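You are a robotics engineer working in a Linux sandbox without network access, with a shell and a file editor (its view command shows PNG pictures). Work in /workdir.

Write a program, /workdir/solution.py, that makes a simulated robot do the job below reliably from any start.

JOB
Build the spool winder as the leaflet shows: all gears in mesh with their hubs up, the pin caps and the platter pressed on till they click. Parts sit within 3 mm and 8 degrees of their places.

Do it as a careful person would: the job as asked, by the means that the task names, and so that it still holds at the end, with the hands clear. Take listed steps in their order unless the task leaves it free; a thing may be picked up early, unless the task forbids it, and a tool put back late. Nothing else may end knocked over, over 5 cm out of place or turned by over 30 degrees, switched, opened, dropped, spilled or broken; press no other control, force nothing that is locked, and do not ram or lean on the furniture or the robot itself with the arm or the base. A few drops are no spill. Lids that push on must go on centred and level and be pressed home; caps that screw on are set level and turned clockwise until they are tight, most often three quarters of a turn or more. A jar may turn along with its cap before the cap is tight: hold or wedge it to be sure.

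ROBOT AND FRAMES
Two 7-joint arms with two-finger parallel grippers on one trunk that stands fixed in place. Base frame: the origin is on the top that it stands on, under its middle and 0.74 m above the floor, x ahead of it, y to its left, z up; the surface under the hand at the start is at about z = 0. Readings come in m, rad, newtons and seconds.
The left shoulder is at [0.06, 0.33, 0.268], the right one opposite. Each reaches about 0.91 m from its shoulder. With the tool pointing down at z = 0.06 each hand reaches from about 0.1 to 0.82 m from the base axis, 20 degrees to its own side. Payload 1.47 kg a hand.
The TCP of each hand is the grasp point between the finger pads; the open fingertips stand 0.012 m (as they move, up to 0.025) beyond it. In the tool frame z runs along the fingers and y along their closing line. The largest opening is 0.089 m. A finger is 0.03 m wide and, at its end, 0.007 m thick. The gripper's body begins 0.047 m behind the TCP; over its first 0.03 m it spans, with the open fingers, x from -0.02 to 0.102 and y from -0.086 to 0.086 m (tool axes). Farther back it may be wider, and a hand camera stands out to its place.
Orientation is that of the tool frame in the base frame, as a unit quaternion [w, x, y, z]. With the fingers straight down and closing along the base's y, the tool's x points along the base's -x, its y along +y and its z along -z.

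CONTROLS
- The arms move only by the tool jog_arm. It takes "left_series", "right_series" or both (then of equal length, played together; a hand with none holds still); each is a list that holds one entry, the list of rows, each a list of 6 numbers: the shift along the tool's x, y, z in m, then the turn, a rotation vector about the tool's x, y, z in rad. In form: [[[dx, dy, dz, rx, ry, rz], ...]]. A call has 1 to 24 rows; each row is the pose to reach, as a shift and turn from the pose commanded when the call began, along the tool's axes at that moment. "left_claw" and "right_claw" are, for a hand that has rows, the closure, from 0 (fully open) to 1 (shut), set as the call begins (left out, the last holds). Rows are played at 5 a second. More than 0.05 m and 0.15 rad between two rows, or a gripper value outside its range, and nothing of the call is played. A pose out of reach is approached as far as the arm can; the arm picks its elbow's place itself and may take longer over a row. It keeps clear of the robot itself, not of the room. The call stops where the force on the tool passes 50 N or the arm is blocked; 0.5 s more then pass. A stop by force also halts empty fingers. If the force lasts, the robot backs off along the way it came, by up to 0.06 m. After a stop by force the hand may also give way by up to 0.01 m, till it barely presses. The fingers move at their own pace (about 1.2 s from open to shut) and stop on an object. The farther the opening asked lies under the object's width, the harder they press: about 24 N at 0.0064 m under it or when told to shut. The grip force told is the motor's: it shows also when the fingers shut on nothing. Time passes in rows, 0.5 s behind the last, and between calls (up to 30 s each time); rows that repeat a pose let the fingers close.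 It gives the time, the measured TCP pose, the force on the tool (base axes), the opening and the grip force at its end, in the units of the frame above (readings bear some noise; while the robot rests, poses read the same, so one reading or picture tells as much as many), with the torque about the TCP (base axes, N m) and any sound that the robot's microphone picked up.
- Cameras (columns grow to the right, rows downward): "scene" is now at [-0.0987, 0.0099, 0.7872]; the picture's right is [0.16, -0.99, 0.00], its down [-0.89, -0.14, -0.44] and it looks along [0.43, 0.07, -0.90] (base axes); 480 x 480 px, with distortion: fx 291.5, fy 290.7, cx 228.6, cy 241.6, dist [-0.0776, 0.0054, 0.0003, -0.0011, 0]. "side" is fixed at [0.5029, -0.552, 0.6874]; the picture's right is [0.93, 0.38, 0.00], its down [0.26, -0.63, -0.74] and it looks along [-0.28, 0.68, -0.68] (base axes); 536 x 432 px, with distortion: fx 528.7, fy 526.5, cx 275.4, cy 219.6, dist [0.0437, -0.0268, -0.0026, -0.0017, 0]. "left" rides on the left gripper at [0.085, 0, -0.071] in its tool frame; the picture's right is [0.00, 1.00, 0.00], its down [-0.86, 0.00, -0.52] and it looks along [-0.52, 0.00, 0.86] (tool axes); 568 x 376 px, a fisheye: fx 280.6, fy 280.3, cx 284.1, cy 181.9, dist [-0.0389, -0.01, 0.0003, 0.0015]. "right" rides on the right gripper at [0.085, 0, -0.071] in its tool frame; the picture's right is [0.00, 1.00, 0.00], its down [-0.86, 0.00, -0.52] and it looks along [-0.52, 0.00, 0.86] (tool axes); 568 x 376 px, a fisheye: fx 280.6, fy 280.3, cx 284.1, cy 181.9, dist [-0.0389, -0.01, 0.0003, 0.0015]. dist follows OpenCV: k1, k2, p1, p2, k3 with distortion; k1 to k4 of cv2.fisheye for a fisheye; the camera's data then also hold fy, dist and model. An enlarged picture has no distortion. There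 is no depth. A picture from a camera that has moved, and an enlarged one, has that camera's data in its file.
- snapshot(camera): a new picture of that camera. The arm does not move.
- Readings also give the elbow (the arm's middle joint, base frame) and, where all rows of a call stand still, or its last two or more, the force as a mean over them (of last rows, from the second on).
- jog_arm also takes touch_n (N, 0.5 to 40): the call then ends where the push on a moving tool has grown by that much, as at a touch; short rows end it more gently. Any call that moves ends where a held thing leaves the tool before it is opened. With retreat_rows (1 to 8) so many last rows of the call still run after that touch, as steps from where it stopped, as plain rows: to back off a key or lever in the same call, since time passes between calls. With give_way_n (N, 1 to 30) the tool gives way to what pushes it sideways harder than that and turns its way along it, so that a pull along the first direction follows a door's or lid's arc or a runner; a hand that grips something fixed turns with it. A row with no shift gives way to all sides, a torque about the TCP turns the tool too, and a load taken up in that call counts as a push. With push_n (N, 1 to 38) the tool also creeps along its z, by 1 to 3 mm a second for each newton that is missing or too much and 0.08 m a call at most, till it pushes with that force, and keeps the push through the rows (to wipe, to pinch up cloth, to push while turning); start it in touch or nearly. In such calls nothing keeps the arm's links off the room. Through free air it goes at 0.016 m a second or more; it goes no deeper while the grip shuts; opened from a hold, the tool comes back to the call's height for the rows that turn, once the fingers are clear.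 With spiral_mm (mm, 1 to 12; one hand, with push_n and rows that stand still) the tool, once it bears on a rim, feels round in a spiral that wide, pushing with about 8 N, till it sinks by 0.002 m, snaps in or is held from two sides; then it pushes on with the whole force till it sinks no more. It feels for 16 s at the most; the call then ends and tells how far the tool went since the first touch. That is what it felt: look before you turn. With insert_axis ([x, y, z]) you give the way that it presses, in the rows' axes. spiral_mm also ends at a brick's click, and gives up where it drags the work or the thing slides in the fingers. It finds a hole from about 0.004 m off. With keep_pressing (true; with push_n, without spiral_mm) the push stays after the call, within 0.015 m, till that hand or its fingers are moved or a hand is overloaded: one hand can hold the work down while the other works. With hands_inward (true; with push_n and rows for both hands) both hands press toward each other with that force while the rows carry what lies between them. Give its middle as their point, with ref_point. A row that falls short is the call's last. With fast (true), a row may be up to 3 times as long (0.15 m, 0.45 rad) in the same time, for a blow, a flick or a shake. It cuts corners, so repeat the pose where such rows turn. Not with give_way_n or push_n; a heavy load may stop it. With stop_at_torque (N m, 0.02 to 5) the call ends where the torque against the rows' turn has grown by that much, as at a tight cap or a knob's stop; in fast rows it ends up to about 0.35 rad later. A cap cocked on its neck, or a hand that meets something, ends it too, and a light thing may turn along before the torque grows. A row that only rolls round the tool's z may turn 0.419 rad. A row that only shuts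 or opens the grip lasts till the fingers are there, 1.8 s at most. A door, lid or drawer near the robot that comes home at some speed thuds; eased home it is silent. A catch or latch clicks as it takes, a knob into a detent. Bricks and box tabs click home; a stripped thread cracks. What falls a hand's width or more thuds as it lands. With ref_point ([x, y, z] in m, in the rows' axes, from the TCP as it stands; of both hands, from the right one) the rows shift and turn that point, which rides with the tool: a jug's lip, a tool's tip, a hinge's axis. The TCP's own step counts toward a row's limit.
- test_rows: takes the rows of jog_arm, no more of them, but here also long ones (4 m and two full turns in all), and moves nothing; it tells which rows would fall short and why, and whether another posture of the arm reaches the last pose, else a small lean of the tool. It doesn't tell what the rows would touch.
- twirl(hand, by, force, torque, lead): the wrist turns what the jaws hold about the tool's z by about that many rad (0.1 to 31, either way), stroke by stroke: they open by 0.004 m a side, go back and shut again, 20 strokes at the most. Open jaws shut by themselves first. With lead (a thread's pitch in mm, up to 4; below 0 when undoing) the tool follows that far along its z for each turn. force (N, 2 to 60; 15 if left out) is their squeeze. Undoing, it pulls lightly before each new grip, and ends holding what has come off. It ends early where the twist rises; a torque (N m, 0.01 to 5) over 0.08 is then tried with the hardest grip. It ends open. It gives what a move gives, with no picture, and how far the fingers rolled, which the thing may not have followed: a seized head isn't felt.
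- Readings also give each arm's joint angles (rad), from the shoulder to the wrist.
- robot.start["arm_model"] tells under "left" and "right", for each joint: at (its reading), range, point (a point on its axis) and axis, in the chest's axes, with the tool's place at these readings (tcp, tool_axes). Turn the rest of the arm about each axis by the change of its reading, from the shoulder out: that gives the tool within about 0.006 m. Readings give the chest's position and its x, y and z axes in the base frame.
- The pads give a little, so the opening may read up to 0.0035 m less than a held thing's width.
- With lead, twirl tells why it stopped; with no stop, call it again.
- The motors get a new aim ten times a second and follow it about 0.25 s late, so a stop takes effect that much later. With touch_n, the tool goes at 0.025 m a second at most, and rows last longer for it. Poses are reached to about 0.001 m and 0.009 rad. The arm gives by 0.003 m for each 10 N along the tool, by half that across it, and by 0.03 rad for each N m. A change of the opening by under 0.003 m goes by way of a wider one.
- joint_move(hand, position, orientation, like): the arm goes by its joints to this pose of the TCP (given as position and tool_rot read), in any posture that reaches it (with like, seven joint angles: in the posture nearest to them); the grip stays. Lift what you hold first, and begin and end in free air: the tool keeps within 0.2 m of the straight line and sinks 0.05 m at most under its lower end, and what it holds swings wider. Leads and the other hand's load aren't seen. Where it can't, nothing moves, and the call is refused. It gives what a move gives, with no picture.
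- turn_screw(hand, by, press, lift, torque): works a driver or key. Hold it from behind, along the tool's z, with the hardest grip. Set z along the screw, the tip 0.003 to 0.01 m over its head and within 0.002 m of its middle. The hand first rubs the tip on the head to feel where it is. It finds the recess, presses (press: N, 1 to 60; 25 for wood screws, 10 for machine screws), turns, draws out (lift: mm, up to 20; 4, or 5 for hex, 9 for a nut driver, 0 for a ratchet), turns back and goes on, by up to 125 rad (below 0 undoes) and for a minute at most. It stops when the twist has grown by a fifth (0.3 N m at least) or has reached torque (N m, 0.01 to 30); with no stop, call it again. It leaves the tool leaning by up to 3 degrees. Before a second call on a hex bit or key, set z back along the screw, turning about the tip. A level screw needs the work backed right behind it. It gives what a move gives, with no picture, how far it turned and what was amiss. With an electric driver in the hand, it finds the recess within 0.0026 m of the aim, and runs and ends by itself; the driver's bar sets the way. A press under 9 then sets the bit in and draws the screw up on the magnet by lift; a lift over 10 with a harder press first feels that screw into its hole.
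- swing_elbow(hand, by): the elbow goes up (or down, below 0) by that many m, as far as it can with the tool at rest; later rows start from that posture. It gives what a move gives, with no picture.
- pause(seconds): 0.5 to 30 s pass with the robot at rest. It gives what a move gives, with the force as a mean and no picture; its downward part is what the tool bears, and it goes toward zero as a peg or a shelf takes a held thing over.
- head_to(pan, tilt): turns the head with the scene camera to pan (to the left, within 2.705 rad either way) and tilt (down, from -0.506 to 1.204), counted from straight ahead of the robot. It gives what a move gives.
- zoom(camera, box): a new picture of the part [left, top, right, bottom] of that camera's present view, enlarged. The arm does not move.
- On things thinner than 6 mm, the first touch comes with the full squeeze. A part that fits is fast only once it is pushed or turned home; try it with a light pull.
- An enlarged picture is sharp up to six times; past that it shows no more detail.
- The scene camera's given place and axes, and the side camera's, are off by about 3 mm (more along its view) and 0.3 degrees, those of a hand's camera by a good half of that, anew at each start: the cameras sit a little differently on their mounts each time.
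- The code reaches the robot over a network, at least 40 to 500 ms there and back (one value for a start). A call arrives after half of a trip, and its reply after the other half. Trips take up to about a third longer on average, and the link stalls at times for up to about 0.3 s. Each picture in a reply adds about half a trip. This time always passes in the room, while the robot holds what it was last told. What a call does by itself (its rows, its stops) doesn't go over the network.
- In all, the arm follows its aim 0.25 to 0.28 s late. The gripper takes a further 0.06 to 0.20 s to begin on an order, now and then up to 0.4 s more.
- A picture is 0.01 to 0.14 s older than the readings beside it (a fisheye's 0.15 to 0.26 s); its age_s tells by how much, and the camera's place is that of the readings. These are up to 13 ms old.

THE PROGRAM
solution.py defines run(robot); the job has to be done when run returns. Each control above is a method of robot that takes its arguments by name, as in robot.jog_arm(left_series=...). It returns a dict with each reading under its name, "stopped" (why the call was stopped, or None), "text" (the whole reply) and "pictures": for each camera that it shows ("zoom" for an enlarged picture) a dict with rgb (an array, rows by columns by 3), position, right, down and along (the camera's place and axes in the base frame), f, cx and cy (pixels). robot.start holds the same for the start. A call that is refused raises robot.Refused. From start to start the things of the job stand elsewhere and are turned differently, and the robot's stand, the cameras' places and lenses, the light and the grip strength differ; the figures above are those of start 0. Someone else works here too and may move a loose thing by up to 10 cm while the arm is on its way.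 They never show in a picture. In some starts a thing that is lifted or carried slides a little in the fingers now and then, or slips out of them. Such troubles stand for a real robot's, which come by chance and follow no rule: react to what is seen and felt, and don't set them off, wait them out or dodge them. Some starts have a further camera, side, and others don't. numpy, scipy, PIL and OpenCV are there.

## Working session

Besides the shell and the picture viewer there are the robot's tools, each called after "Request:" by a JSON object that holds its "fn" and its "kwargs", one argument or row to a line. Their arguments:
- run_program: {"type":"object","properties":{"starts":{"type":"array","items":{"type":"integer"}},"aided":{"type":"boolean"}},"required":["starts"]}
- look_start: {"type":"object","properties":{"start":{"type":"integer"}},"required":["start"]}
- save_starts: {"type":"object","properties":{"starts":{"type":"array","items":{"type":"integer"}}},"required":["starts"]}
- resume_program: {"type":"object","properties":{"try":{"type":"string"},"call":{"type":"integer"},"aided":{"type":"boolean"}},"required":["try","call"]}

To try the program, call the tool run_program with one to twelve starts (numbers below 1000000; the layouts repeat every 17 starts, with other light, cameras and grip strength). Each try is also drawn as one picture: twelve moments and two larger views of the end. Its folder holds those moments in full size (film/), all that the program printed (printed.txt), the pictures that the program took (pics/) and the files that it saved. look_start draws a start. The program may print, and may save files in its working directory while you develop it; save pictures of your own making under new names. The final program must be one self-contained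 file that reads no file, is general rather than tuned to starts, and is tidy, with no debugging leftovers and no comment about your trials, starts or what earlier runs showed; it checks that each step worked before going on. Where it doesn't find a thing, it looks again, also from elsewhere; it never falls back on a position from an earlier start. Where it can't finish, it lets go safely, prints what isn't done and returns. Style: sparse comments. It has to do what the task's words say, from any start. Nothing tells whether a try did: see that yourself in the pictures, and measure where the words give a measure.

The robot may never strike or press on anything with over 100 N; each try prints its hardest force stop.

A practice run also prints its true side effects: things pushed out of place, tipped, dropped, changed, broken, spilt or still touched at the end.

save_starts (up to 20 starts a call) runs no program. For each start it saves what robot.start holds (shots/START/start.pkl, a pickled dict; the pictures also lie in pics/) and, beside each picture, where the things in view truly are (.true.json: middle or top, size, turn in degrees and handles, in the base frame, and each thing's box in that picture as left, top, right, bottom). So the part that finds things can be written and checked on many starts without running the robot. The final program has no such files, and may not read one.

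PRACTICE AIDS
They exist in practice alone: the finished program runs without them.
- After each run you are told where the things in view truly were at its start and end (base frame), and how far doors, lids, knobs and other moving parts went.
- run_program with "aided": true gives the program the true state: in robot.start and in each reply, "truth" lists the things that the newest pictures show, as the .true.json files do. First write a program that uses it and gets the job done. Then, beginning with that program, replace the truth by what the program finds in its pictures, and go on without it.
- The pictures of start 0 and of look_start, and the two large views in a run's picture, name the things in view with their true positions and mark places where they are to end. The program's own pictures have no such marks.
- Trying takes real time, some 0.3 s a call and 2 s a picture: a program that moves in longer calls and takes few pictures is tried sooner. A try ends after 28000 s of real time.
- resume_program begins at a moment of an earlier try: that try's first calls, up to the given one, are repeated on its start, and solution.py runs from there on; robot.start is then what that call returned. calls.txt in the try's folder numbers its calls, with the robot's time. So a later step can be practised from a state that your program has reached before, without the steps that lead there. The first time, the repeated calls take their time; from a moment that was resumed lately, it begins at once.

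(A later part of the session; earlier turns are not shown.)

View /workdir/v/m.png

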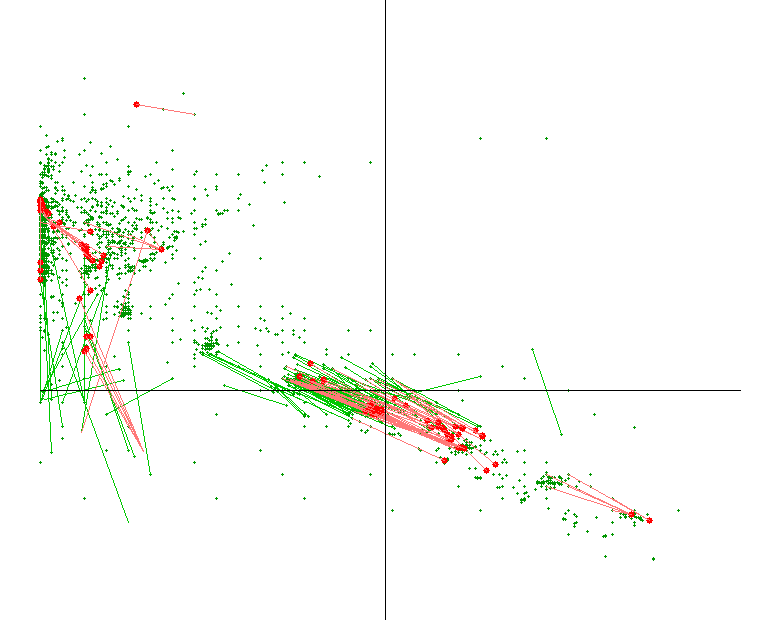

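```bash
cd /workdir && wc -l src/*.py && cat src/00_head.py src/10_shapes.py src/20_fit.py
```

```text
  108 src/00_head.py
  188 src/10_shapes.py
  189 src/20_fit.py
  164 src/30_kin.py
  118 src/40_arm.py
  112 src/45_find.py
  156 src/50_bench.py
  192 src/60_survey.py
  193 src/65_handle.py
  234 src/70_job.py
 1654 total
"""Builds the spool winder: sun gear, bushes, planets, pin caps, ring gear, platter."""

import re
from collections import namedtuple
from contextlib import suppress
from itertools import islice, product

import cv2
import numpy as np
from scipy.spatial import ConvexHull
from scipy.spatial.distance import cdist
from scipy.spatial.transform import Rotation

MM = 0.001
X, Y, Z = np.eye(3)


class Trouble(Exception):
    """A step did not work."""


class Bump(Trouble):
    """An arm met something."""


class Missing(Trouble):
    """A thing is nowhere to be seen."""


class Refusal(Trouble):
    """The robot cannot do what it is asked."""


class Blocked(Refusal):
    """No hand has room at a place."""


# ---------------------------------------------------------------- poses (4 x 4)


def wrap(angle, period=2 * np.pi):
    return (angle + period / 2) % period - period / 2


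def norm(v):
    return np.linalg.norm(v, axis=-1)


def heading(angle):
    return np.stack([np.cos(angle), np.sin(angle), np.zeros_like(angle)], -1)


def bearing(v):
    return np.arctan2(v[..., 1], v[..., 0])


def shift(v):
    pose = np.eye(4)
    pose[:3, 3] = v
    return pose


def turn(rotvec):
    pose = np.eye(4)
    pose[:3, :3] = cv2.Rodrigues(np.asarray(rotvec, float))[0]
    return pose


def turn_about(point, rotvec):
    return shift(point) @ turn(rotvec) @ shift(-point)


def inverse(pose):
    out = np.eye(4)
    out[:3, :3] = pose[:3, :3].T
    out[:3, 3] = -pose[:3, 3] @ pose[:3, :3]
    return out


def apply(pose, points):
    return points @ pose[:3, :3].T + pose[:3, 3]


def origin(pose):
    return pose[:3, 3].copy()


def rotvec_of(pose):
    return Rotation.from_matrix(pose[:3, :3]).as_rotvec()


def yaw_of(pose):
    return bearing(pose[:3, 0])


def tilt_of(pose):
    return np.arccos(np.clip(pose[2, 2], -1, 1))


def upright(point, yaw=0.0):
    return shift(point) @ turn(Z * yaw)


def downward(point, yaw, pitch=0.0):
    """Tool pose with the fingers down and the hand camera on the side that yaw points to."""
    return upright(point, yaw) @ turn(X * np.pi) @ turn(Y * pitch)


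# ---------------------------------------------------------------- shapes (given in mm)


def along_line(a, b, step):
    n = max(1, round(norm(b - a) / step))
    points = a + np.outer((np.arange(n) + 0.5) / n, b - a)
    return np.hstack([points, np.tile((b - a) / norm(b - a), (n, 1))])


class Lathe:
    """A turned solid, from its (radius, height) outline."""

    CELL = 0.1 * MM

    def __init__(self, outline, centre=(0, 0, 0)):
        self.outline = np.array(outline) * MM
        self.centre = np.array(centre, float)
        cells = np.round(self.outline / self.CELL).astype(np.int32)
        section = np.zeros(cells.max(0)[::-1] + 3, np.uint8)
        self.section = cv2.erode(cv2.fillPoly(section, [cells], 1), np.ones((3, 3))) > 0
        self.section[0] = False

    def edges(self, eye, step):
        eye, found = eye - self.centre, []
        for (r, z), (r1, z1) in zip(self.outline, np.roll(self.outline, -1, 0)):
            if r > 0:
                a = np.linspace(0, 2 * np.pi, max(16, round(2 * np.pi * r / step)), endpoint=False)
                found.append(np.hstack([heading(a) * r + Z * z, heading(a + np.pi / 2)]))
            if z1 > z and r > 0:
                cos = (r + (r1 - r) * (eye[2] - z) / (z1 - z)) / (norm(eye[:2]) + 1e-9)
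                for side in (1, -1) if abs(cos) < 1 else ():
                    out = heading(bearing(eye) + side * np.arccos(cos))
                    found.append(along_line(out * r + Z * z, out * r1 + Z * z1, step))
        return np.vstack(found) + np.r_[self.centre, 0, 0, 0]

    def contains(self, points):
        points = (points - self.centre) / self.CELL
        row = np.clip(points[:, 2] + 0.5, 0, self.section.shape[0] - 1)
        column = np.minimum(np.hypot(points[:, 0], points[:, 1]) + 0.5, self.section.shape[1] - 1)
        return self.section[row.astype(int), column.astype(int)]


class Block:
    """A convex solid, repeated count times round the z axis."""

    def __init__(self, corners, count=1):
        hull = ConvexHull(np.array(list(corners)) * MM)
        self.planes, self.pitch = np.unique(hull.equations.round(6), axis=0), 2 * np.pi / count
        sharp = [
            hull.points[np.intersect1d(hull.simplices[i], hull.simplices[j])]
            for i, neighbours in enumerate(hull.neighbors)
            for j in neighbours
            if i < j and hull.equations[i, :3] @ hull.equations[j, :3] < 0.8
        ]
        self.lines = [apply(turn(Z * k * self.pitch), line) for k in range(count) for line in sharp]
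        self.samples = {}

    def edges(self, _eye, step):
        if step not in self.samples:
            self.samples[step] = np.vstack([along_line(a, b, step) for a, b in self.lines])
        return self.samples[step]

    def contains(self, points):
        folded = heading(wrap(bearing(points), self.pitch)) * norm(points[:, :2])[:, None] + points * Z
        return (folded @ self.planes[:, :3].T + self.planes[:, 3] < -0.05 * MM).all(1)


class Slab:
    """A square block with a rounded rim, which shows a sharp edge only where it turns from the eye."""

    def __init__(self, half, height, rounding):
        self.core, self.rounding = np.array([half - rounding, 0, height - rounding]), rounding

    def edges(self, eye, step):
        found = []
        for side in (turn(Z * k * np.pi / 2) for k in range(4)):
            sight = self.core - apply(inverse(side), eye)
            if sight[0] > -self.rounding:
                middle = self.core + self.rounding * np.cross(sight, Y) / norm(sight[::2])
                found.append(along_line(*apply(side, middle + np.outer((-1, 1), Y * self.core[0])), step))
        return np.vstack(found)

    def contains(self, points):
        return (abs(points) < self.core[[0, 0, 2]] + self.rounding / 2).all(1)


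class Shape:
    """A rigid thing that stands on z = 0 and looks the same after a turn by pitch.

    bulk lists the (radius, height) of cylinders that enclose it. hold tells how it is gripped: the
    width between the pads, the height of the fingertips and their distance from its axis. rests are
    the tilts at which it can lie on a level.
    """

    def __init__(self, name, pieces, bulk, hold, count=0, rests=(0,)):
        self.name, self.pieces, self.bulk, self.rests = name, pieces, np.array(bulk) * MM, np.radians(rests)
        self.radius, self.height = self.bulk.max(0)
        self.grip_width, self.grip_height, self.grip_offset = np.array(hold) * MM
        self.pitch = 2 * np.pi / count if count else 0.0
        self.middle = Z * self.height / 2
        self.reach = np.hypot(self.radius, self.height / 2)
        self.step = min(self.radius / 12, 2.5 * MM)
        self.is_small = self.radius < 0.03

    def members(self, pose):
        return [(self, pose)]

    def lowest(self, pose):
        return pose[2, 3] + (self.bulk @ (-norm(pose[:2, 2]), min(pose[2, 2], 0))).min()

    def edges(self, pose, eye, screens=()):
        """Points and tangents, in the shape's frame, of the edges that show from eye."""
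        local = apply(inverse(pose), eye)
        edges = np.vstack([piece.edges(local, self.step) for piece in self.pieces])
        for shape, at in [(self, pose), *screens]:
            edges = edges[~shape.hides(at, apply(pose, edges[:, :3]), eye)]
        return edges

    def hides(self, pose, points, eye):
        points, eye = apply(inverse(pose), points), apply(inverse(pose), eye)
        rays = (eye - points) / norm(eye - points)[:, None]
        nearest = ((self.middle - points) * rays).sum(1)
        hidden = norm(points + rays * np.maximum(nearest, 0)[:, None] - self.middle) < self.reach
        depth = np.maximum(nearest[hidden, None] - self.reach, 0.3 * MM) + 2 * self.reach * np.linspace(0, 1, 60) ** 1.5
        probes = (points[hidden, None] + rays[hidden, None] * depth[..., None]).reshape(-1, 3)
        inside = (probes[:, 2] > 0) & (probes[:, 2] < self.height) & (norm(probes[:, :2]) < self.radius)
        inside[inside] = np.any([piece.contains(probes[inside]) for piece in self.pieces], 0)
        hidden[hidden] = inside.reshape(depth.shape).any(1)
        return hidden


class Assembly(Shape):
    """A shape together with the (shape, pose) of the things fitted to it, whose edges count less."""

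    def __init__(self, carrier, fitted):
        vars(self).update(vars(carrier))
        self.parts = [(carrier, np.eye(4)), *fitted]

    def members(self, pose):
        return [(shape, pose @ at) for shape, at in self.parts]

    def edges(self, pose, eye, screens=()):
        found, members = [], self.members(pose)
        for k, (shape, at) in enumerate(self.parts):
            edges = shape.edges(pose @ at, eye, [*screens, *members[:k], *members[k + 1:]])[::5 if k else 1]
            found.append(np.hstack([apply(at, edges[:, :3]), edges[:, 3:] @ at[:3, :3].T]))
        return np.vstack(found)


def crown(bore, radius, height, bevel):
    return [(radius, height - bevel), (radius - bevel, height), (bore + bevel, height), (bore, height - bevel)]


def tube(bore, radius, height, bevel):
    return Lathe([(bore, 0), (radius, 0), *crown(bore, radius, height, bevel)])


def teeth(flank, count, foot, eaves, ridge):
    """Teeth with roof-shaped ends, from the (radius, half width) points of a flank."""
    corners = [(r, side * w, z) for r, w in flank for side in (1, -1) for z in (foot, eaves)]
    return Block(corners + [(flank[end][0], 0, z) for end in (0, -1) for z in (0, ridge)], count)


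def gear(name, bore, hub, foot, rest):
    body = Lathe([(bore, 0), (11.6, 0), (11.6, 8.3), (10.9, 9), (hub, 9), *crown(bore, hub, 19, 0.7)])
    pieces = [body, teeth([(10.5, 1), (14.8, 1.4), (17.25, 0.45)], 12, foot, 7.3, 9.1)]
    return Shape(name, pieces, [(17.25, 9), (hub, 19)], (2 * hub, 11, 0), 12, (0, rest, 180))


DECK, DECK_HALF, SHAFT_TOP, PIN_TOP = 54 * MM, 66 * MM, 72 * MM, 81 * MM
PINS = heading(np.radians([60, 180, 300])) * 30 * MM

BASE = Shape("base", [Slab(DECK_HALF, DECK, 2 * MM), Lathe([(0, 54), (2.5, 54), (2.5, 70.6), (1.5, 72), (0, 72)]),
                      *[Lathe([(0, 54), (4, 54), (4, 79), (2.7, 81), (0, 81)], pin) for pin in PINS]],
             [(94, 54), (34, 81)], (18, 76, 0), 1)
SUN = gear("sun gear", 2.85, 8, 0, 131)
PLANET = gear("planet gear", 6.35, 10.5, 1.8, 124)
BUSH = Shape("bush", [tube(4.4, 5.9, 20, 0.4)], [(6, 20)], (12, 10, 0), rests=(0, 90))
CAP = Shape("pin cap", [Lathe([(0, 7), (4.4, 7), (4.4, 0), (9, 0), (9, 8.75), (9, 10.75), (8, 12), (0, 12)])],
            [(9, 12)], (18, 3, 0), rests=(0, 88, 180))
RING = Shape("ring gear", [tube(47.9, 53.6, 34, 0.7), teeth([(43.15, 1.2), (48.2, 2.15)], 36, 0, 8.2, 10.75)],
             [(54, 34)], (8, 20, 49.5), 36)
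PLATTER = Shape("platter", [Lathe([(43.75, 6.5), (61, 6.5), (61, 9), (43.75, 9)]),
                            Lathe([(0, 9), (25, 9), (25, 40), (20.7, 48), (0, 48)]),
                            Block(product((20, 45), (-5, 5), (6.5, 9)), 6)],
                [(61, 9), (25, 48)], (50, 18, 0), 6)


# ---------------------------------------------------------------- fitting shapes to pictures

CONTRAST = 0.1


class View:
    """An enlarged picture; screens are the (shape, pose) of things that may hide others in it."""

    def __init__(self, picture, pose, screens=()):
        self.rgb, self.pose, self.screens = np.asarray(picture["rgb"]), pose, list(screens)
        self.focal, self.centre = picture["f"], np.array([picture["cx"], picture["cy"]])
        self.log = np.log(self.rgb.astype(np.float32) + 12)
        self.slopes = {}

    def project(self, points):
        local = apply(inverse(self.pose), points)
        return local[..., :2] / np.maximum(local[..., 2:], MM) * self.focal + self.centre

    def on_level(self, pixels, z):
        """Where the rays through these pixels meet the height z."""
        flat = (np.asarray(pixels, float) - self.centre) / self.focal
        rays = np.concatenate([flat, np.ones_like(flat[..., :1])], -1) @ self.pose[:3, :3].T
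        return origin(self.pose) + rays * (z - self.pose[2, 3]) / np.minimum(rays[..., 2:], -1e-3)

    def shows(self, pixels, border=4):
        return ((pixels > border) & (pixels < np.array(self.rgb.shape[1::-1]) - 1 - border)).all(-1)

    def pixel_size(self, point):
        return max(apply(inverse(self.pose), point)[2], 0.02) / self.focal

    def shrunk(self, scale):
        rgb = cv2.resize(self.rgb, None, fx=scale, fy=scale, interpolation=cv2.INTER_AREA)
        cx, cy = (self.centre + 0.5) * scale - 0.5
        return View({"rgb": rgb, "f": self.focal * scale, "cx": cx, "cy": cy}, self.pose, self.screens)

    def slope(self, blur):
        """Colour gradient along columns and rows, scaled to the height of a step edge."""
        if blur not in self.slopes:
            smooth = cv2.GaussianBlur(self.log, (0, 0), blur)
            self.slopes[blur] = [cv2.Sobel(smooth, -1, *d, scale=0.31 * np.hypot(blur, 1)) for d in ((1, 0), (0, 1))]
        return self.slopes[blur]

    def outline(self, shape, pose, whole=False):
        """The visible edge points of a shape, with their pixels and their normals in the picture."""
        edges = shape.edges(pose, origin(self.pose), [s for s in self.screens if not (whole or same_thing(s, shape, pose))])
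        pixels = self.project(apply(pose, edges[:, :3]))
        ahead = self.project(apply(pose, edges[:, :3] + 0.1 * MM * edges[:, 3:])) - pixels
        normals = ahead[:, ::-1] * [1, -1] / (norm(ahead)[:, None] + 1e-12)
        seen = np.flatnonzero(self.shows(pixels) | whole)
        if tilt_of(pose) > 0.2:  # rims that show edge-on fall on one line, which is to count once
            cells = np.round(pixels[seen] * self.pixel_size(origin(pose)) / shape.step)
            seen = seen[np.unique(cells @ (1, 1j), return_index=True)[1]]
        return edges[seen, :3], pixels[seen], normals[seen]

    def exposure(self, shape, pose):
        """The share of a shape's outline that is neither hidden by others nor outside the picture."""
        return len(self.outline(shape, pose)[0]) / max(len(self.outline(shape, pose, whole=True)[0]), 1)


def same_thing(screen, shape, pose):
    return any(screen[0] is kind and norm(origin(screen[1] - at)) < 1.4 * kind.radius for kind, at in shape.members(pose))


def camera_pose(picture):
    pose = shift(picture["position"])
    pose[:3, :3] = Rotation.from_matrix(np.array([picture[k] for k in ("right", "down", "along")]).T).as_matrix()
    return pose


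def sample(image, pixels):
    return cv2.remap(image, pixels.astype(np.float32), None, cv2.INTER_LINEAR)


def search(view, shape, pose, span, swing=0.0, ways=(X, Y)):
    """The pose within span along two ways, and within swing about its axis, whose outline fits best."""
    size = view.pixel_size(origin(pose))
    blur = round(max(1.2, span / size / 10), 1)
    gx, gy = view.slope(blur)
    power = (gx * gx + gy * gy).sum(2) + CONTRAST**2
    lie = np.dstack([(gx * gx - gy * gy).sum(2) / power, 2 * (gx * gy).sum(2) / power])
    steps = np.linspace(-span, span, 2 * int(np.ceil(span / size / blur)) + 1)
    moves = np.array(list(product(steps, steps)))
    turns = int(min(8, np.ceil(swing * shape.radius / size / blur / 1.5)))
    best = (-1, pose)
    for angle in np.linspace(-swing, swing, 2 * turns + 1):
        trial = pose @ turn(Z * angle)
        points, pixels, normals = view.outline(shape, trial)
        if len(points) < 20:
            continue
        flow = np.array([view.project(apply(trial, points) + way * MM) - pixels for way in ways]) / MM
        seen = sample(lie, pixels + np.tensordot(moves, flow, 1))
        wanted = np.stack([normals[:, 0] ** 2 - normals[:, 1] ** 2, 2 * normals.prod(1)], 1)
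        scores = seen.reshape(len(moves), -1) @ wanted.ravel().astype(np.float32) / len(points)
        if scores.max() > best[0]:
            best = (scores.max(), shift(moves[scores.argmax()] @ np.array(ways)) @ trial)
    if blur > 2.5:
        return search(view, shape, best[1], 2 * blur * size, min(swing, 3 * blur * size / shape.radius), ways)
    return best[1]


def match_edges(view, shape, pose, reach):
    """Pairs each outline point with the picture's nearest edge; the weights tell how clear that is."""
    points, pixels, normals = view.outline(shape, pose)
    if len(points) < 20:
        return points, pixels, normals, np.zeros(len(points))
    offsets = np.arange(-reach - 0.5, reach + 1, 0.5)
    gx, gy = (sample(g, pixels[:, None] + normals[:, None] * offsets[:, None]) for g in view.slope(1.0))
    nx, ny = normals.T[:, :, None, None]
    across, along = norm(gx * nx + gy * ny), norm(gx * ny - gy * nx)[:, 1:-1]
    before, here, after = across[:, :-2], across[:, 1:-1], across[:, 2:]
    clear = np.maximum(here**2 - 4 * along**2, 0) / (here**2 + CONTRAST**2) * (here >= before) * (here > after)
    peak = offsets[1:-1] + 0.25 * np.clip((after - before) / np.maximum(2 * here - before - after, 1e-6), -1, 1)
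    pick = np.arange(len(points)), (clear * np.exp(-1.5 * (peak / reach) ** 2)).argmax(1)
    return points, pixels + normals * peak[pick][:, None], normals, clear[pick]


def refine(view, shape, pose, spread):
    """Least-squares fit; spread tells how far the pose may be off along and about x, y and z.

    Returns the pose and the share of the outline that lies on edges.
    """
    pivot, x = apply(pose, shape.middle), np.zeros(6)

    def posed(x):
        move = x * spread
        return shift(move[:3]) @ turn_about(pivot, move[3:]) @ pose

    def misses(x):
        return ((view.project(apply(posed(x), points)) - pixels) * normals).sum(1)

    for reach in (4, 3, 2, 2):
        points, pixels, normals, clear = match_edges(view, shape, posed(x), reach)
        for _ in range(3):
            miss = misses(x)
            slopes = np.array([misses(x + 0.01 * unit) - miss for unit in np.eye(6)]) / 0.01
            weighted = slopes * clear / (1 + (3 * miss / reach) ** 2) / 10
            x = x - np.linalg.solve(weighted @ slopes.T + np.eye(6), weighted @ miss + x)
    return posed(x), (clear * np.exp(-0.5 * (misses(x) / 1.2) ** 2)).sum() / max(len(clear), 20)


def leeway(shape, across=3 * MM, height=0.0, tilt=0.0):
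    return np.array([across, across, height, tilt, tilt, 0.1 if shape.pitch else 0])


def locate(view, shape, pose, span, swing=None, height=0.3 * MM):
    """Finds a resting thing near a pose; returns its pose and the quality of the fit."""
    pose = search(view, shape, pose, span, shape.pitch / 2 if swing is None else swing)
    return refine(view, shape, pose, leeway(shape, height=height))


def track(view, shape, pose, span, swing, spread):
    """The best fit of a thing that has stayed where it was, or moved a little, or moved by up to span."""
    starts = [pose, *(search(view, shape, pose, reach, swing) for reach in (span / 3, span))]
    return best_fit(refine(view, shape, start, spread) for start in starts)


def best_fit(fits):
    return max(fits, key=lambda fit: fit[1])


def onto(level, shape, pose, eye):
    """Moves a pose along the line of sight till the part rests on a level."""
    sight = apply(pose, shape.middle) - eye
    return shift(sight * (level - shape.lowest(pose)) / sight[2]) @ pose


def freedom(propped):
    return np.repeat([0.02, 0.2], 3) if propped else np.array([0.02, 0.02, MM, 0.02, 0.02, 0.2])


def locate_fallen(view, shape, middle, propped):
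    """Finds a part that rests on the table on any side, or is propped up in any way.

    Many starts are tried in a coarse picture, the best of them in finer ones.
    """
    leaning = np.linspace(0, np.pi, 9) if shape.is_small else np.linspace(0, 1, 5)
    poses = [upright(middle, yaw) @ turn(Y * tilt) @ shift(-shape.middle)
             for tilt in (leaning if propped else shape.rests)
             for yaw in np.linspace(0, 2 * np.pi, 1 + round(15 * np.sin(tilt)), endpoint=False)]
    poses = [pose if propped else onto(0, shape, pose, origin(view.pose)) for pose in poses]
    for finer, span, count in ((1, 0.5, 16), (1.5, 0, 10), (2.5, 0.1, 6), (4, 0, 1)):
        level = view.shrunk(min(24 * finer * view.pixel_size(middle) / shape.reach, 1))
        poses = [search(level, shape, pose, span * shape.reach, shape.pitch / 3) if span else pose for pose in poses]
        fits = [refine(level, shape, pose, freedom(propped)) for pose in poses]
        fits = sorted(((pose, quality * level.exposure(shape, pose) ** 0.5) for pose, quality in fits), key=lambda fit: -fit[1])
        poses = [pose for pose, _ in fits[:count]]
    return fits[0]
```

```bash
cd /workdir && cat src/30_kin.py src/40_arm.py src/45_find.py
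```

```text
# ---------------------------------------------------------------- the arms' build

SHOULDERS = {"left": np.array([0.06, 0.33, 0.268]), "right": np.array([0.06, -0.33, 0.268])}
AHEAD = np.array([0.35, 0.2, 0])
UPPER_ARM, FOREARM, HAND = np.array([[0.0525, 0, 0.293], [-0.0775, 0, 0.3425], [-0.076, 0, 0.2468]])
LOWEST = np.array([-3.054, -2.025, -3.054, -0.052, -3.054, -1.658, -3.054])
HIGHEST = np.array([3.054, 2.059, 3.054, 3.159, 3.054, 3.107, 3.054])
CAMERA = shift([0.085, 0, -0.071]) @ turn(-Y * 0.5436) @ turn(Z * np.pi / 2)
PARKED = np.array([0, -0.7, 0, 1.7, 0, 1.6, 0])
ASIDE = np.array([-0.9, -0.2, 0, 1.2, 0, 1.0, 0])
WIDEST = 0.089
REARMOST = -0.12  # joint_move does not take an elbow behind this
LINK_BALLS = [MM * np.array([(0, -70, 0, 62)]),
              MM * np.array([(0, -55, 70, 62), (0, 0, 110, 62), (10, 0, 200, 62), (52, 0, 293, 66)]),
              MM * np.array([(0, 72, 0, 68), (-55, 58, 45, 60), (-77, 0, 100, 58), (-77, 0, 180, 52),
                             (-77, 0, 260, 58), (-77, 0, 342, 68)]),
              MM * np.array([(-76, 0, -10, 57), (-76, 0, 60, 52)])]


def fingertip(opening):
    """How far the fingertips stand beyond the TCP."""
    return np.interp(opening, [0, 0.02, 0.05, 0.07, WIDEST], [0.0245, 0.024, 0.0215, 0.0175, 0.012])


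def within_limits(q):
    return ((q > LOWEST + 0.06) & (q < HIGHEST - 0.06)).all(1)


def postures(shoulder, pose):
    """Joint angles that reach a tool pose, a row for each way to swing the wrist round."""
    swing, branch = np.array(list(product(np.radians(np.arange(-140, 141, 20)), (1, -1)))).T
    q7 = wrap(bearing(origin(pose) - shoulder) - bearing(pose[:3, 1]) - np.pi / 2 + swing)
    wrist = Rotation.from_matrix(pose[:3, :3]) * Rotation.from_rotvec(np.outer(np.pi - q7, Z))
    span = origin(pose) - wrist.apply(HAND) - shoulder
    cos4 = (norm(span) ** 2 - norm(UPPER_ARM) ** 2 - norm(FOREARM) ** 2) / (2 * norm(UPPER_ARM) * norm(FOREARM))
    q4 = np.arccos(np.clip(cos4, -1, 1)) + np.arctan2(*UPPER_ARM[::2]) - np.arctan2(*FOREARM[::2])
    in_forearm = Rotation.from_rotvec(np.outer(-q4, Y)).apply(UPPER_ARM) + FOREARM
    in_wrist = wrist.inv().apply(span)
    cos6 = in_forearm[:, 2] / norm(in_wrist[:, ::2])
    q6 = wrap(np.arctan2(-in_wrist[:, 0], in_wrist[:, 2]) + branch * np.arccos(np.clip(cos6, -1, 1)))
    q5 = wrap(bearing(in_forearm) - bearing(Rotation.from_rotvec(np.outer(q6, Y)).apply(in_wrist)))
    upper = (wrist * Rotation.from_euler("YZY", -np.c_[q6, q5, q4])).as_matrix()
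    lean = np.where(upper[:, 2, :1] > 0, -1, 1)
    q2 = lean[:, 0] * np.arccos(np.clip(upper[:, 2, 2], -1, 1))
    q = np.c_[bearing(lean * upper[:, :, 2]), q2, -bearing(-lean * upper[:, 2]), q4, q5, q6, q7]
    return q[(abs(cos4) < 1) & (abs(cos6) < 1) & within_limits(q) & (shoulder[0] + upper[:, 0] @ UPPER_ARM > REARMOST)]


def hand_balls(opening):
    """Balls (x, y, z, radius), in the tool's frame, that cover the hand and the way its pads have come."""
    y, tip = opening / 2 / MM, fingertip(opening) / MM
    half = [(x, y + 4, tip - z, 4.5) for x, z in [(-4, 4), (4, 4), *product((-11, 11), range(4, 47, 7))]]
    half += [(0, y + 7.5, tip - z, 8) for z in (15, 27, 39)]
    half += [(0, y + 22, tip - 55, 16), (0, 43 + 0.62 * y, -58, 16), (0, 22, -84, 36), (0, 18, -130, 42),
             (89, 10, -83, 24), (50, 10, -115, 22), (-32, 10, -101, 28)]
    return np.vstack([half, np.multiply(half, [1, -1, 1, 1])]) * MM


def links(shoulder, q):
    """Poses (posture, 4, 4) of the turret, the upper arm, the forearm, the wrist and the tool."""
    turret = Rotation.from_euler("Z", q[:, :1])
    upper = turret * Rotation.from_euler("YZ", q[:, 1:3])
    fore = upper * Rotation.from_euler("Y", q[:, 3:4])
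    wrist = fore * Rotation.from_euler("ZY", q[:, 4:6])
    tool = wrist * Rotation.from_euler("Z", q[:, 6:] - np.pi)
    poses = np.tile(shift(shoulder), (5, len(q), 1, 1))
    poses[..., :3, :3] = [frame.as_matrix() for frame in (turret, upper, fore, wrist, tool)]
    poses[2:, :, :3, 3] += np.cumsum([upper.apply(UPPER_ARM), fore.apply(FOREARM), wrist.apply(HAND)], 0)
    return poses


def tool_pose(shoulder, joints):
    return links(shoulder, joints[None])[-1, 0]


def jogged(shoulder, q, points):
    """The postures in which straight moves of the TCP to some points end, and whether each can be relied on."""
    start = q
    for steps_left in (5, 4, 3, 2, 1, 1):
        frames = links(shoulder, q)[..., :3, :]
        axes, tcp = frames[[0, 0, 1, 2, 2, 3, 4], ..., [2, 1, 2, 1, 2, 1, 2]], frames[-1, ..., 3]
        jacobian = np.dstack([np.cross(axes, tcp - frames[[0, 0, 0, 2, 3, 3, 4], ..., 3]), axes]).transpose(1, 2, 0)
        q = q + np.einsum("nij,nj->ni", np.linalg.pinv(jacobian)[..., :3], points - tcp) / steps_left
    return q, within_limits(q) & (norm(points - tcp) < 5 * MM) & (abs(q - start) < [0.4, 1, 0.4, 1, 1, 1, 1]).all(1)


def arm_balls(shoulder, q, hand):
    """Centres (posture, ball, xyz) and radii of balls that cover an arm, from the shoulder out."""
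    balls = [*LINK_BALLS, hand]
    centres = [link[:, None, :3, 3] + b[:, :3] @ link[:, :3, :3].swapaxes(1, 2) for link, b in zip(links(shoulder, q), balls)]
    return np.concatenate(centres, 1), np.vstack(balls)[:, 3]


def strain(q):
    """How awkward postures are: near a joint's limit, stretched out, or with wrist or elbow swung aside."""
    limits = np.exp(-np.minimum(q - LOWEST, HIGHEST - q) / 0.15).sum(-1)
    aside = np.sin(q[:, 4]) ** 2 + abs(q[:, 4]) + (np.sin(q[:, 1]) * q[:, 2]) ** 2
    return 3 * limits + 4 * np.exp(-(q[:, 3] - 0.4) / 0.2) + aside


def legs(start, end):
    """Stops on a joint path; the forearm rolls in short moves, since the wrist may pass its dead point."""
    return np.linspace(start, end, 2 + int(abs(end - start)[4] / 0.4))


def is_direct(shoulder, stops):
    """Whether joint_move goes straight from stop to stop, without a detour or a posture of its own."""
    for start, end in zip(stops, stops[1:]):
        elbow, _, tool = links(shoulder, np.linspace(start, end, 12))[2:, :, :3, 3]
        stray = cdist(tool, np.linspace(tool[0], tool[-1], 20)).min(1).max()
        if stray > 0.16 or tool[:, 2].min() < tool[[0, -1], 2].min() - 0.03 or elbow[-1, 0] < REARMOST:
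            return False
    return True


# ---------------------------------------------------------------- obstacles, as distances from points


def outside(excess):
    return norm(np.maximum(excess, 0)) + np.minimum(excess.max(-1), 0)


def post(foot, radius, height):
    return lambda p: outside(np.stack([norm(p[..., :2] - foot[:2]) - radius, p[..., 2] - foot[2] - height], -1))


def box(pose, low, high):
    def distance(p):
        local = apply(inverse(pose), p)
        return outside(np.maximum(low - local, local - high))
    return distance


def enclosure(low, high):
    return lambda p: np.minimum(p - low, high - p).min(-1)


def cluster(centres, radii):
    return lambda p: (cdist(p.reshape(-1, 3), centres) - radii).min(1).reshape(p.shape[:-1])


def column(shoulder):
    return post(shoulder * (1, 1, 0), 0.07, 0.34)


def resting_arm(shoulder, joints):
    centres, radii = arm_balls(shoulder, joints[None], np.array([(0.02, 0, -0.07, 0.11)]))
    return [column(shoulder), cluster(centres[0], radii)]


def own_gaps(shoulder, centres, radii):
    """Distances of an arm's balls from its own column and upper arm."""
    inner = len(LINK_BALLS[0]) + len(LINK_BALLS[1]) - 1
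    apart = (norm(centres[:, :, None] - centres[:, None, :inner]) - radii[:inner]).min(-1)
    distances = np.minimum(column(shoulder)(centres), apart + 0.01)
    distances[:, :inner + 5] = 1
    return distances


MAST = [post(np.zeros(3), 0.05, 0.08), box(np.eye(4), (-0.1, -0.025, 0.085), (0.076, 0.025, 0.105)),
        box(np.eye(4), (-0.2, -0.025, 0.1), (0.02, 0.025, 0.7)), box(np.eye(4), (-0.25, -0.08, 0.7), (0, 0.08, 1))]
TABLE = box(np.eye(4), (-1, -2, -1), (2, 2, 0))


# ---------------------------------------------------------------- cameras and arms


class Link:
    """The robot's controls; clicked tells whether the last part heard has snapped on."""

    def __init__(self, robot):
        self.robot, self.start, self.clicked = robot, robot.start, False

    def call(self, control, **arguments):
        try:
            reply = getattr(self.robot, control)(**arguments)
        except self.robot.Refused as refusal:
            raise Refusal(f"{control} was refused: {refusal}") from None
        for sound in re.findall("snap|pop", str(reply.get("heard"))):
            self.clicked = sound == "snap"
        return reply


class Camera:
    def __init__(self, link, name):
        self.link, self.name, self.lens = link, name, link.start["pictures"][name]
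        self.pose = camera_pose(self.lens)

    def frame(self, point, radius):
        """The box of the camera's picture that holds a ball, or None if its middle is out of view."""
        local = apply(inverse(self.pose), point)
        angle = np.arctan2(norm(local[:2]), local[2])
        spread = angle if self.lens.get("model") == "fisheye" else np.tan(angle)
        spread *= 1 + self.lens.get("dist", [0])[0] * spread**2
        middle = self.lens["f"] * spread * heading(bearing(local))[:2] + (self.lens["cx"], self.lens["cy"])
        half = self.lens["f"] * radius / (norm(local) if self.lens.get("model") == "fisheye" else local[2])
        size = np.shape(self.lens["rgb"])[1::-1]
        if angle > 1.1 or (middle < 0).any() or (middle > size).any():
            return None
        return [int(v) for v in (*np.maximum(middle - half, 0), *np.minimum(middle + half, size))]

    def look(self, point, radius, screens=()):
        frame = self.frame(point, radius)
        if frame is None:
            raise Refusal(f"the {self.name} camera does not see the place")
        picture = self.link.call("zoom", camera=self.name, box=frame)["pictures"]["zoom"]
        pose = camera_pose(picture)
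        pose[:3, 3] = origin(self.pose)
        return View(picture, pose, screens)


class Arm:
    """One arm. It holds the part load at the pose grasp in the tool's frame, with the opening grip (0 once lost)."""

    def __init__(self, link, side):
        self.link, self.side, self.camera = link, side, Camera(link, side)
        self.shoulder = SHOULDERS[side]
        self.senses = np.array([-1, 1, -1, 1, -1, 1, -1]) if side == "left" else np.ones(7)
        self.rest = ASIDE if side == "left" else PARKED
        self.load = self.grasp = self.grip = None
        self.height_errors = []
        self.read(link.start)
        self.aim = self.pose

    def read(self, reply):
        self.pose = shift(reply[f"{self.side}_position"])
        self.pose[:3, :3] = Rotation.from_quat(np.roll(reply[f"{self.side}_tool_rot"], -1)).as_matrix()
        self.joints = self.senses * reply[f"{self.side}_joint angles"]
        self.opening = reply[f"{self.side}_gripper_width"]
        self.stopped = reply["stopped"]
        self.place_camera()
        if self.load and self.opening < self.grip - 4 * MM:
            self.grip, self.aim = 0, self.pose
            raise Trouble(f"the {self.load.shape.name} slipped out of the fingers")

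    def place_camera(self):
        self.camera.pose = shift(-Z * np.median(self.height_errors or 0)) @ self.pose @ CAMERA

    def swing(self, joints):
        goal = tool_pose(self.shoulder, joints)
        quaternion = np.roll(Rotation.from_matrix(goal[:3, :3]).as_quat(), 1)
        self.read(self.link.call("joint_move", hand=self.side, position=origin(goal).tolist(),
                                 orientation=quaternion.tolist(), like=(self.senses * joints).tolist()))
        self.aim = goal if self.is_at(goal) else self.pose
        self.expect(goal)
        if norm(np.diff(links(self.shoulder, np.array([joints, self.joints]))[..., 3], axis=1)).max() > 0.04:
            raise Refusal(f"the {self.side} arm took another posture")

    def jog(self, goal=None, step=0.03, rest=0, opening=None, **options):
        """Goes straight to a pose, then stands still for some rows."""
        goal = self.aim if goal is None else goal
        way = inverse(self.aim) @ goal
        row = np.r_[origin(way), rotvec_of(way)]
        count = int(np.clip(np.ceil(max(norm(row[:3]) / step, norm(row[3:]) / 0.1)), 1, 24 - rest))
        options[f"{self.side}_series"] = [[(row * min(1, (k + 1) / count)).tolist() for k in range(count + rest)]]
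        if opening is not None:
            options[f"{self.side}_claw"] = float(np.clip(1 - opening / WIDEST, 0, 1))
        self.read(self.link.call("jog_arm", **options))
        self.aim = goal if self.is_at(goal) and not self.stopped and "push_n" not in options else self.pose

    def move(self, goal, **options):
        self.jog(goal, **options)
        if not self.stopped and not self.is_at(goal):
            self.jog(goal, **options)
        self.expect(goal)

    def is_at(self, goal):
        miss = inverse(goal) @ self.pose
        return norm(origin(miss)) < 4 * MM and norm(rotvec_of(miss)) < 0.04

    def expect(self, goal):
        if not self.is_at(goal):
            raise Bump(f"the {self.side} arm met something") if self.stopped else Refusal("a pose is out of reach")

    def fingers(self):
        """Shape and pose of the fingers, for what they hide."""
        half = self.opening / 2 / MM
        pads = Block([(half + x, y, z) for x, z in ((0.5, -1), (10, -1), (24, 60), (0.5, 60)) for y in (-15, 15)], 2)
        pose = self.pose @ shift(Z * fingertip(self.opening)) @ turn(X * np.pi) @ turn(Z * np.pi / 2)
        return Shape("fingers", [pads], [(half + 30, 60)], (0, 0, 0)), pose


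# ---------------------------------------------------------------- finding things

PAINT = {SUN: (41, 65, 0.6, 1), PLANET: (5, 28, 0.65, 1), RING: (208, 235, 0.55, 1), PLATTER: (105, 160, 0.4, 1),
         BUSH: (15, 120, 0.3, 1), CAP: (0, 360, 0, 0.3)}  # ranges of hue and saturation


def top_view(view, middle, radius, cell):
    """The points of a level square, with x along the rows, and the colours that the picture has there."""
    steps = np.arange(-radius, radius, cell)
    points = middle + steps[:, None, None] * X + steps[:, None] * Y
    return points, cv2.blur(sample(view.rgb, view.project(points)), (3, 3))


def warmth(rgb):
    return np.log((rgb[..., 0] + 1.0) / (rgb[..., 2] + 1.0))


def painted(shape, rgb):
    """Masks of where a top view may show a shape; grey has two, for a cold and for a warm light."""
    hue, saturation, value = cv2.split(cv2.cvtColor(rgb.astype(np.float32), cv2.COLOR_RGB2HSV))
    if shape is BASE:
        built = painted(RING, rgb)[0] | painted(PLATTER, rgb)[0]
        return [built | (abs(warmth(rgb) - cast) < 0.17) & (saturation < 0.3) & (value > 20) for cast in (-0.07, 0.13)]
    low, high, pale, deep = PAINT[shape]
    mask = (low <= hue) & (hue <= high) & (pale <= saturation) & (saturation <= deep) & (value > 10)
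    if shape in (BUSH, CAP):
        blue, usual = rgb[..., 2] + 5.0, cv2.medianBlur(rgb[..., 2], 45) + 5.0
        broad = cv2.morphologyEx(blue, cv2.MORPH_OPEN, cv2.getStructuringElement(cv2.MORPH_ELLIPSE, (29, 29)))
        mask &= blue < 0.7 * usual if shape is BUSH else blue > 1.2 * np.maximum(usual, broad)
    return [mask]


def spots(view, shape, middle, radius):
    """Places on a level where there is a new patch of a shape's colour and size, the likeliest first."""
    cell = MM if shape.is_small else 3 * MM
    lift, size = (Z * DECK, 1.15 * DECK_HALF) if shape is BASE else (shape.middle, shape.reach)
    points, rgb = top_view(view, middle + lift, radius, cell)
    new = np.ones(points.shape[:2], np.float32)
    for other, pose in view.screens:
        if other is shape or shape is BUSH and (other.is_small or other.name == "fingers"):
            new[covered(view, other, pose, points)] = 0
    new = cv2.erode(new, np.ones((5, 5)))
    steps = np.arange(-int(1.4 * size / cell), int(1.4 * size / cell) + 1) * cell / size
    inner, outer = (np.hypot(steps[:, None], steps) < r for r in (1, 1.4))
    kernel = (2.0 * inner - outer) / inner.sum()
    score = np.max([cv2.filter2D(mask * new, -1, kernel) for mask in painted(shape, rgb)], 0)
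    while score.max() > (0.3 if shape in (BASE, CAP) else 0.12):
        point = points.reshape(-1, 3)[score.argmax()]
        score[norm(points - point) < 1.5 * size] = 0
        if view.shows(view.project(point), 0.7 * size / view.pixel_size(point)):
            yield point - lift


def covered(view, shape, pose, points):
    """Which points of a top view show a thing that is at this pose."""
    eye = origin(view.pose)
    return shape.hides(pose, (2 * points - eye).reshape(-1, 3), eye).reshape(points.shape[:2])


def has_paint(view, shape, pose):
    points, rgb = top_view(view, apply(pose, shape.middle), 2.2 * shape.reach, MM)
    inside = covered(view, shape, pose, points)
    return painted(shape, rgb)[0][inside].sum() > 0.3 * inside.sum()


def patches(mask, points, least):
    """The points of each connected patch of a mask that has some cells at least, the largest first."""
    count, labels = cv2.connectedComponents(cv2.morphologyEx(mask.astype(np.uint8), cv2.MORPH_OPEN, np.ones((3, 3))))
    found = [points[labels == k] for k in range(1, count)]
    return sorted((patch for patch in found if len(patch) >= least), key=len, reverse=True)


class Room:
    """What bounds the work: the walls, the leaflets behind the mat, other work on its right and what is unseen."""

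    def __init__(self, view):
        points, rgb = top_view(view, AHEAD, 0.62, 2.5 * MM)
        x, y, seen = points[..., 0], points[..., 1], view.shows(view.project(points))
        blue, brown = np.percentile(warmth(rgb)[(x > 0) & (x < 0.5) & (abs(y - 0.1) < 0.3)], (20, 85))
        tone = (warmth(rgb) - blue) / (brown - blue + 1e-9)
        rows = np.flatnonzero(((tone < 0.2) & seen & (x > 0))[:, abs(y[0] - 0.1) < 0.3].mean(1) > 0.4)
        across = np.median(tone[rows[len(rows) // 3:]], 0) if len(rows) else np.zeros(len(y))
        wood = y[0, across > 0.72]
        if not (wood < AHEAD[1]).any() or not (wood > AHEAD[1]).any():
            raise Trouble("the mat was not found")
        self.near, self.far = x[rows[[0, -1]], 0]
        self.right, self.left = wood[wood < AHEAD[1]].max(), wood[wood > AHEAD[1]].min()
        fall = (across[:-6] - across[6:]) * (y[0, :-6] > self.left)
        self.wall = y[0, 3 + np.argmax(fall > 0.6 * fall.max())] - 5 * MM
        self.obstacles = [enclosure((-0.45, -0.8, -1), (self.far + 0.19, self.wall, 2)),
                          box(np.eye(4), (self.far, -2, 0), (2, self.right - 0.15, 0.33)),
                          box(np.eye(4), (self.near, -2, 0), (2, self.right - 0.2, 0.1))]

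        clutter = (tone < 0.72) & (y < self.wall - 0.02) & seen
        self.obstacles += map(leaflet, patches(clutter & (abs(x - self.far - 0.07) < 0.063), points, 600))
        beside = (y < self.right - 0.06) & (x > self.near + 0.01) & (x < self.far - 0.01) & seen
        if beside.any():
            odd = norm(np.log((rgb + 5.0) / (np.median(rgb[beside], 0) + 5))) > 0.6
            self.obstacles += [cluster(patch[::7] + Z * 0.025, 0.015) for patch in patches(beside & odd, points, 12)]

    def is_free(self, point):
        """Whether a part of this kit may lie there."""
        fixed = [*self.obstacles, MAST[0], *map(column, SHOULDERS.values())]
        return point[1] > self.right - 0.12 and all(obstacle(point + Z * 0.015) > 5 * MM for obstacle in fixed)


def leaflet(patch):
    """The obstacle that a sheet makes which stands on the near edge of a patch and leans away."""
    foot = patch[patch[:, 0] < patch[:, 0].min() + 0.045]
    return box(shift(X * foot[:, 0].min()) @ turn(Y * 0.55), (0, foot[:, 1].min(), 0), (0.3, foot[:, 1].max(), 0.33))
```

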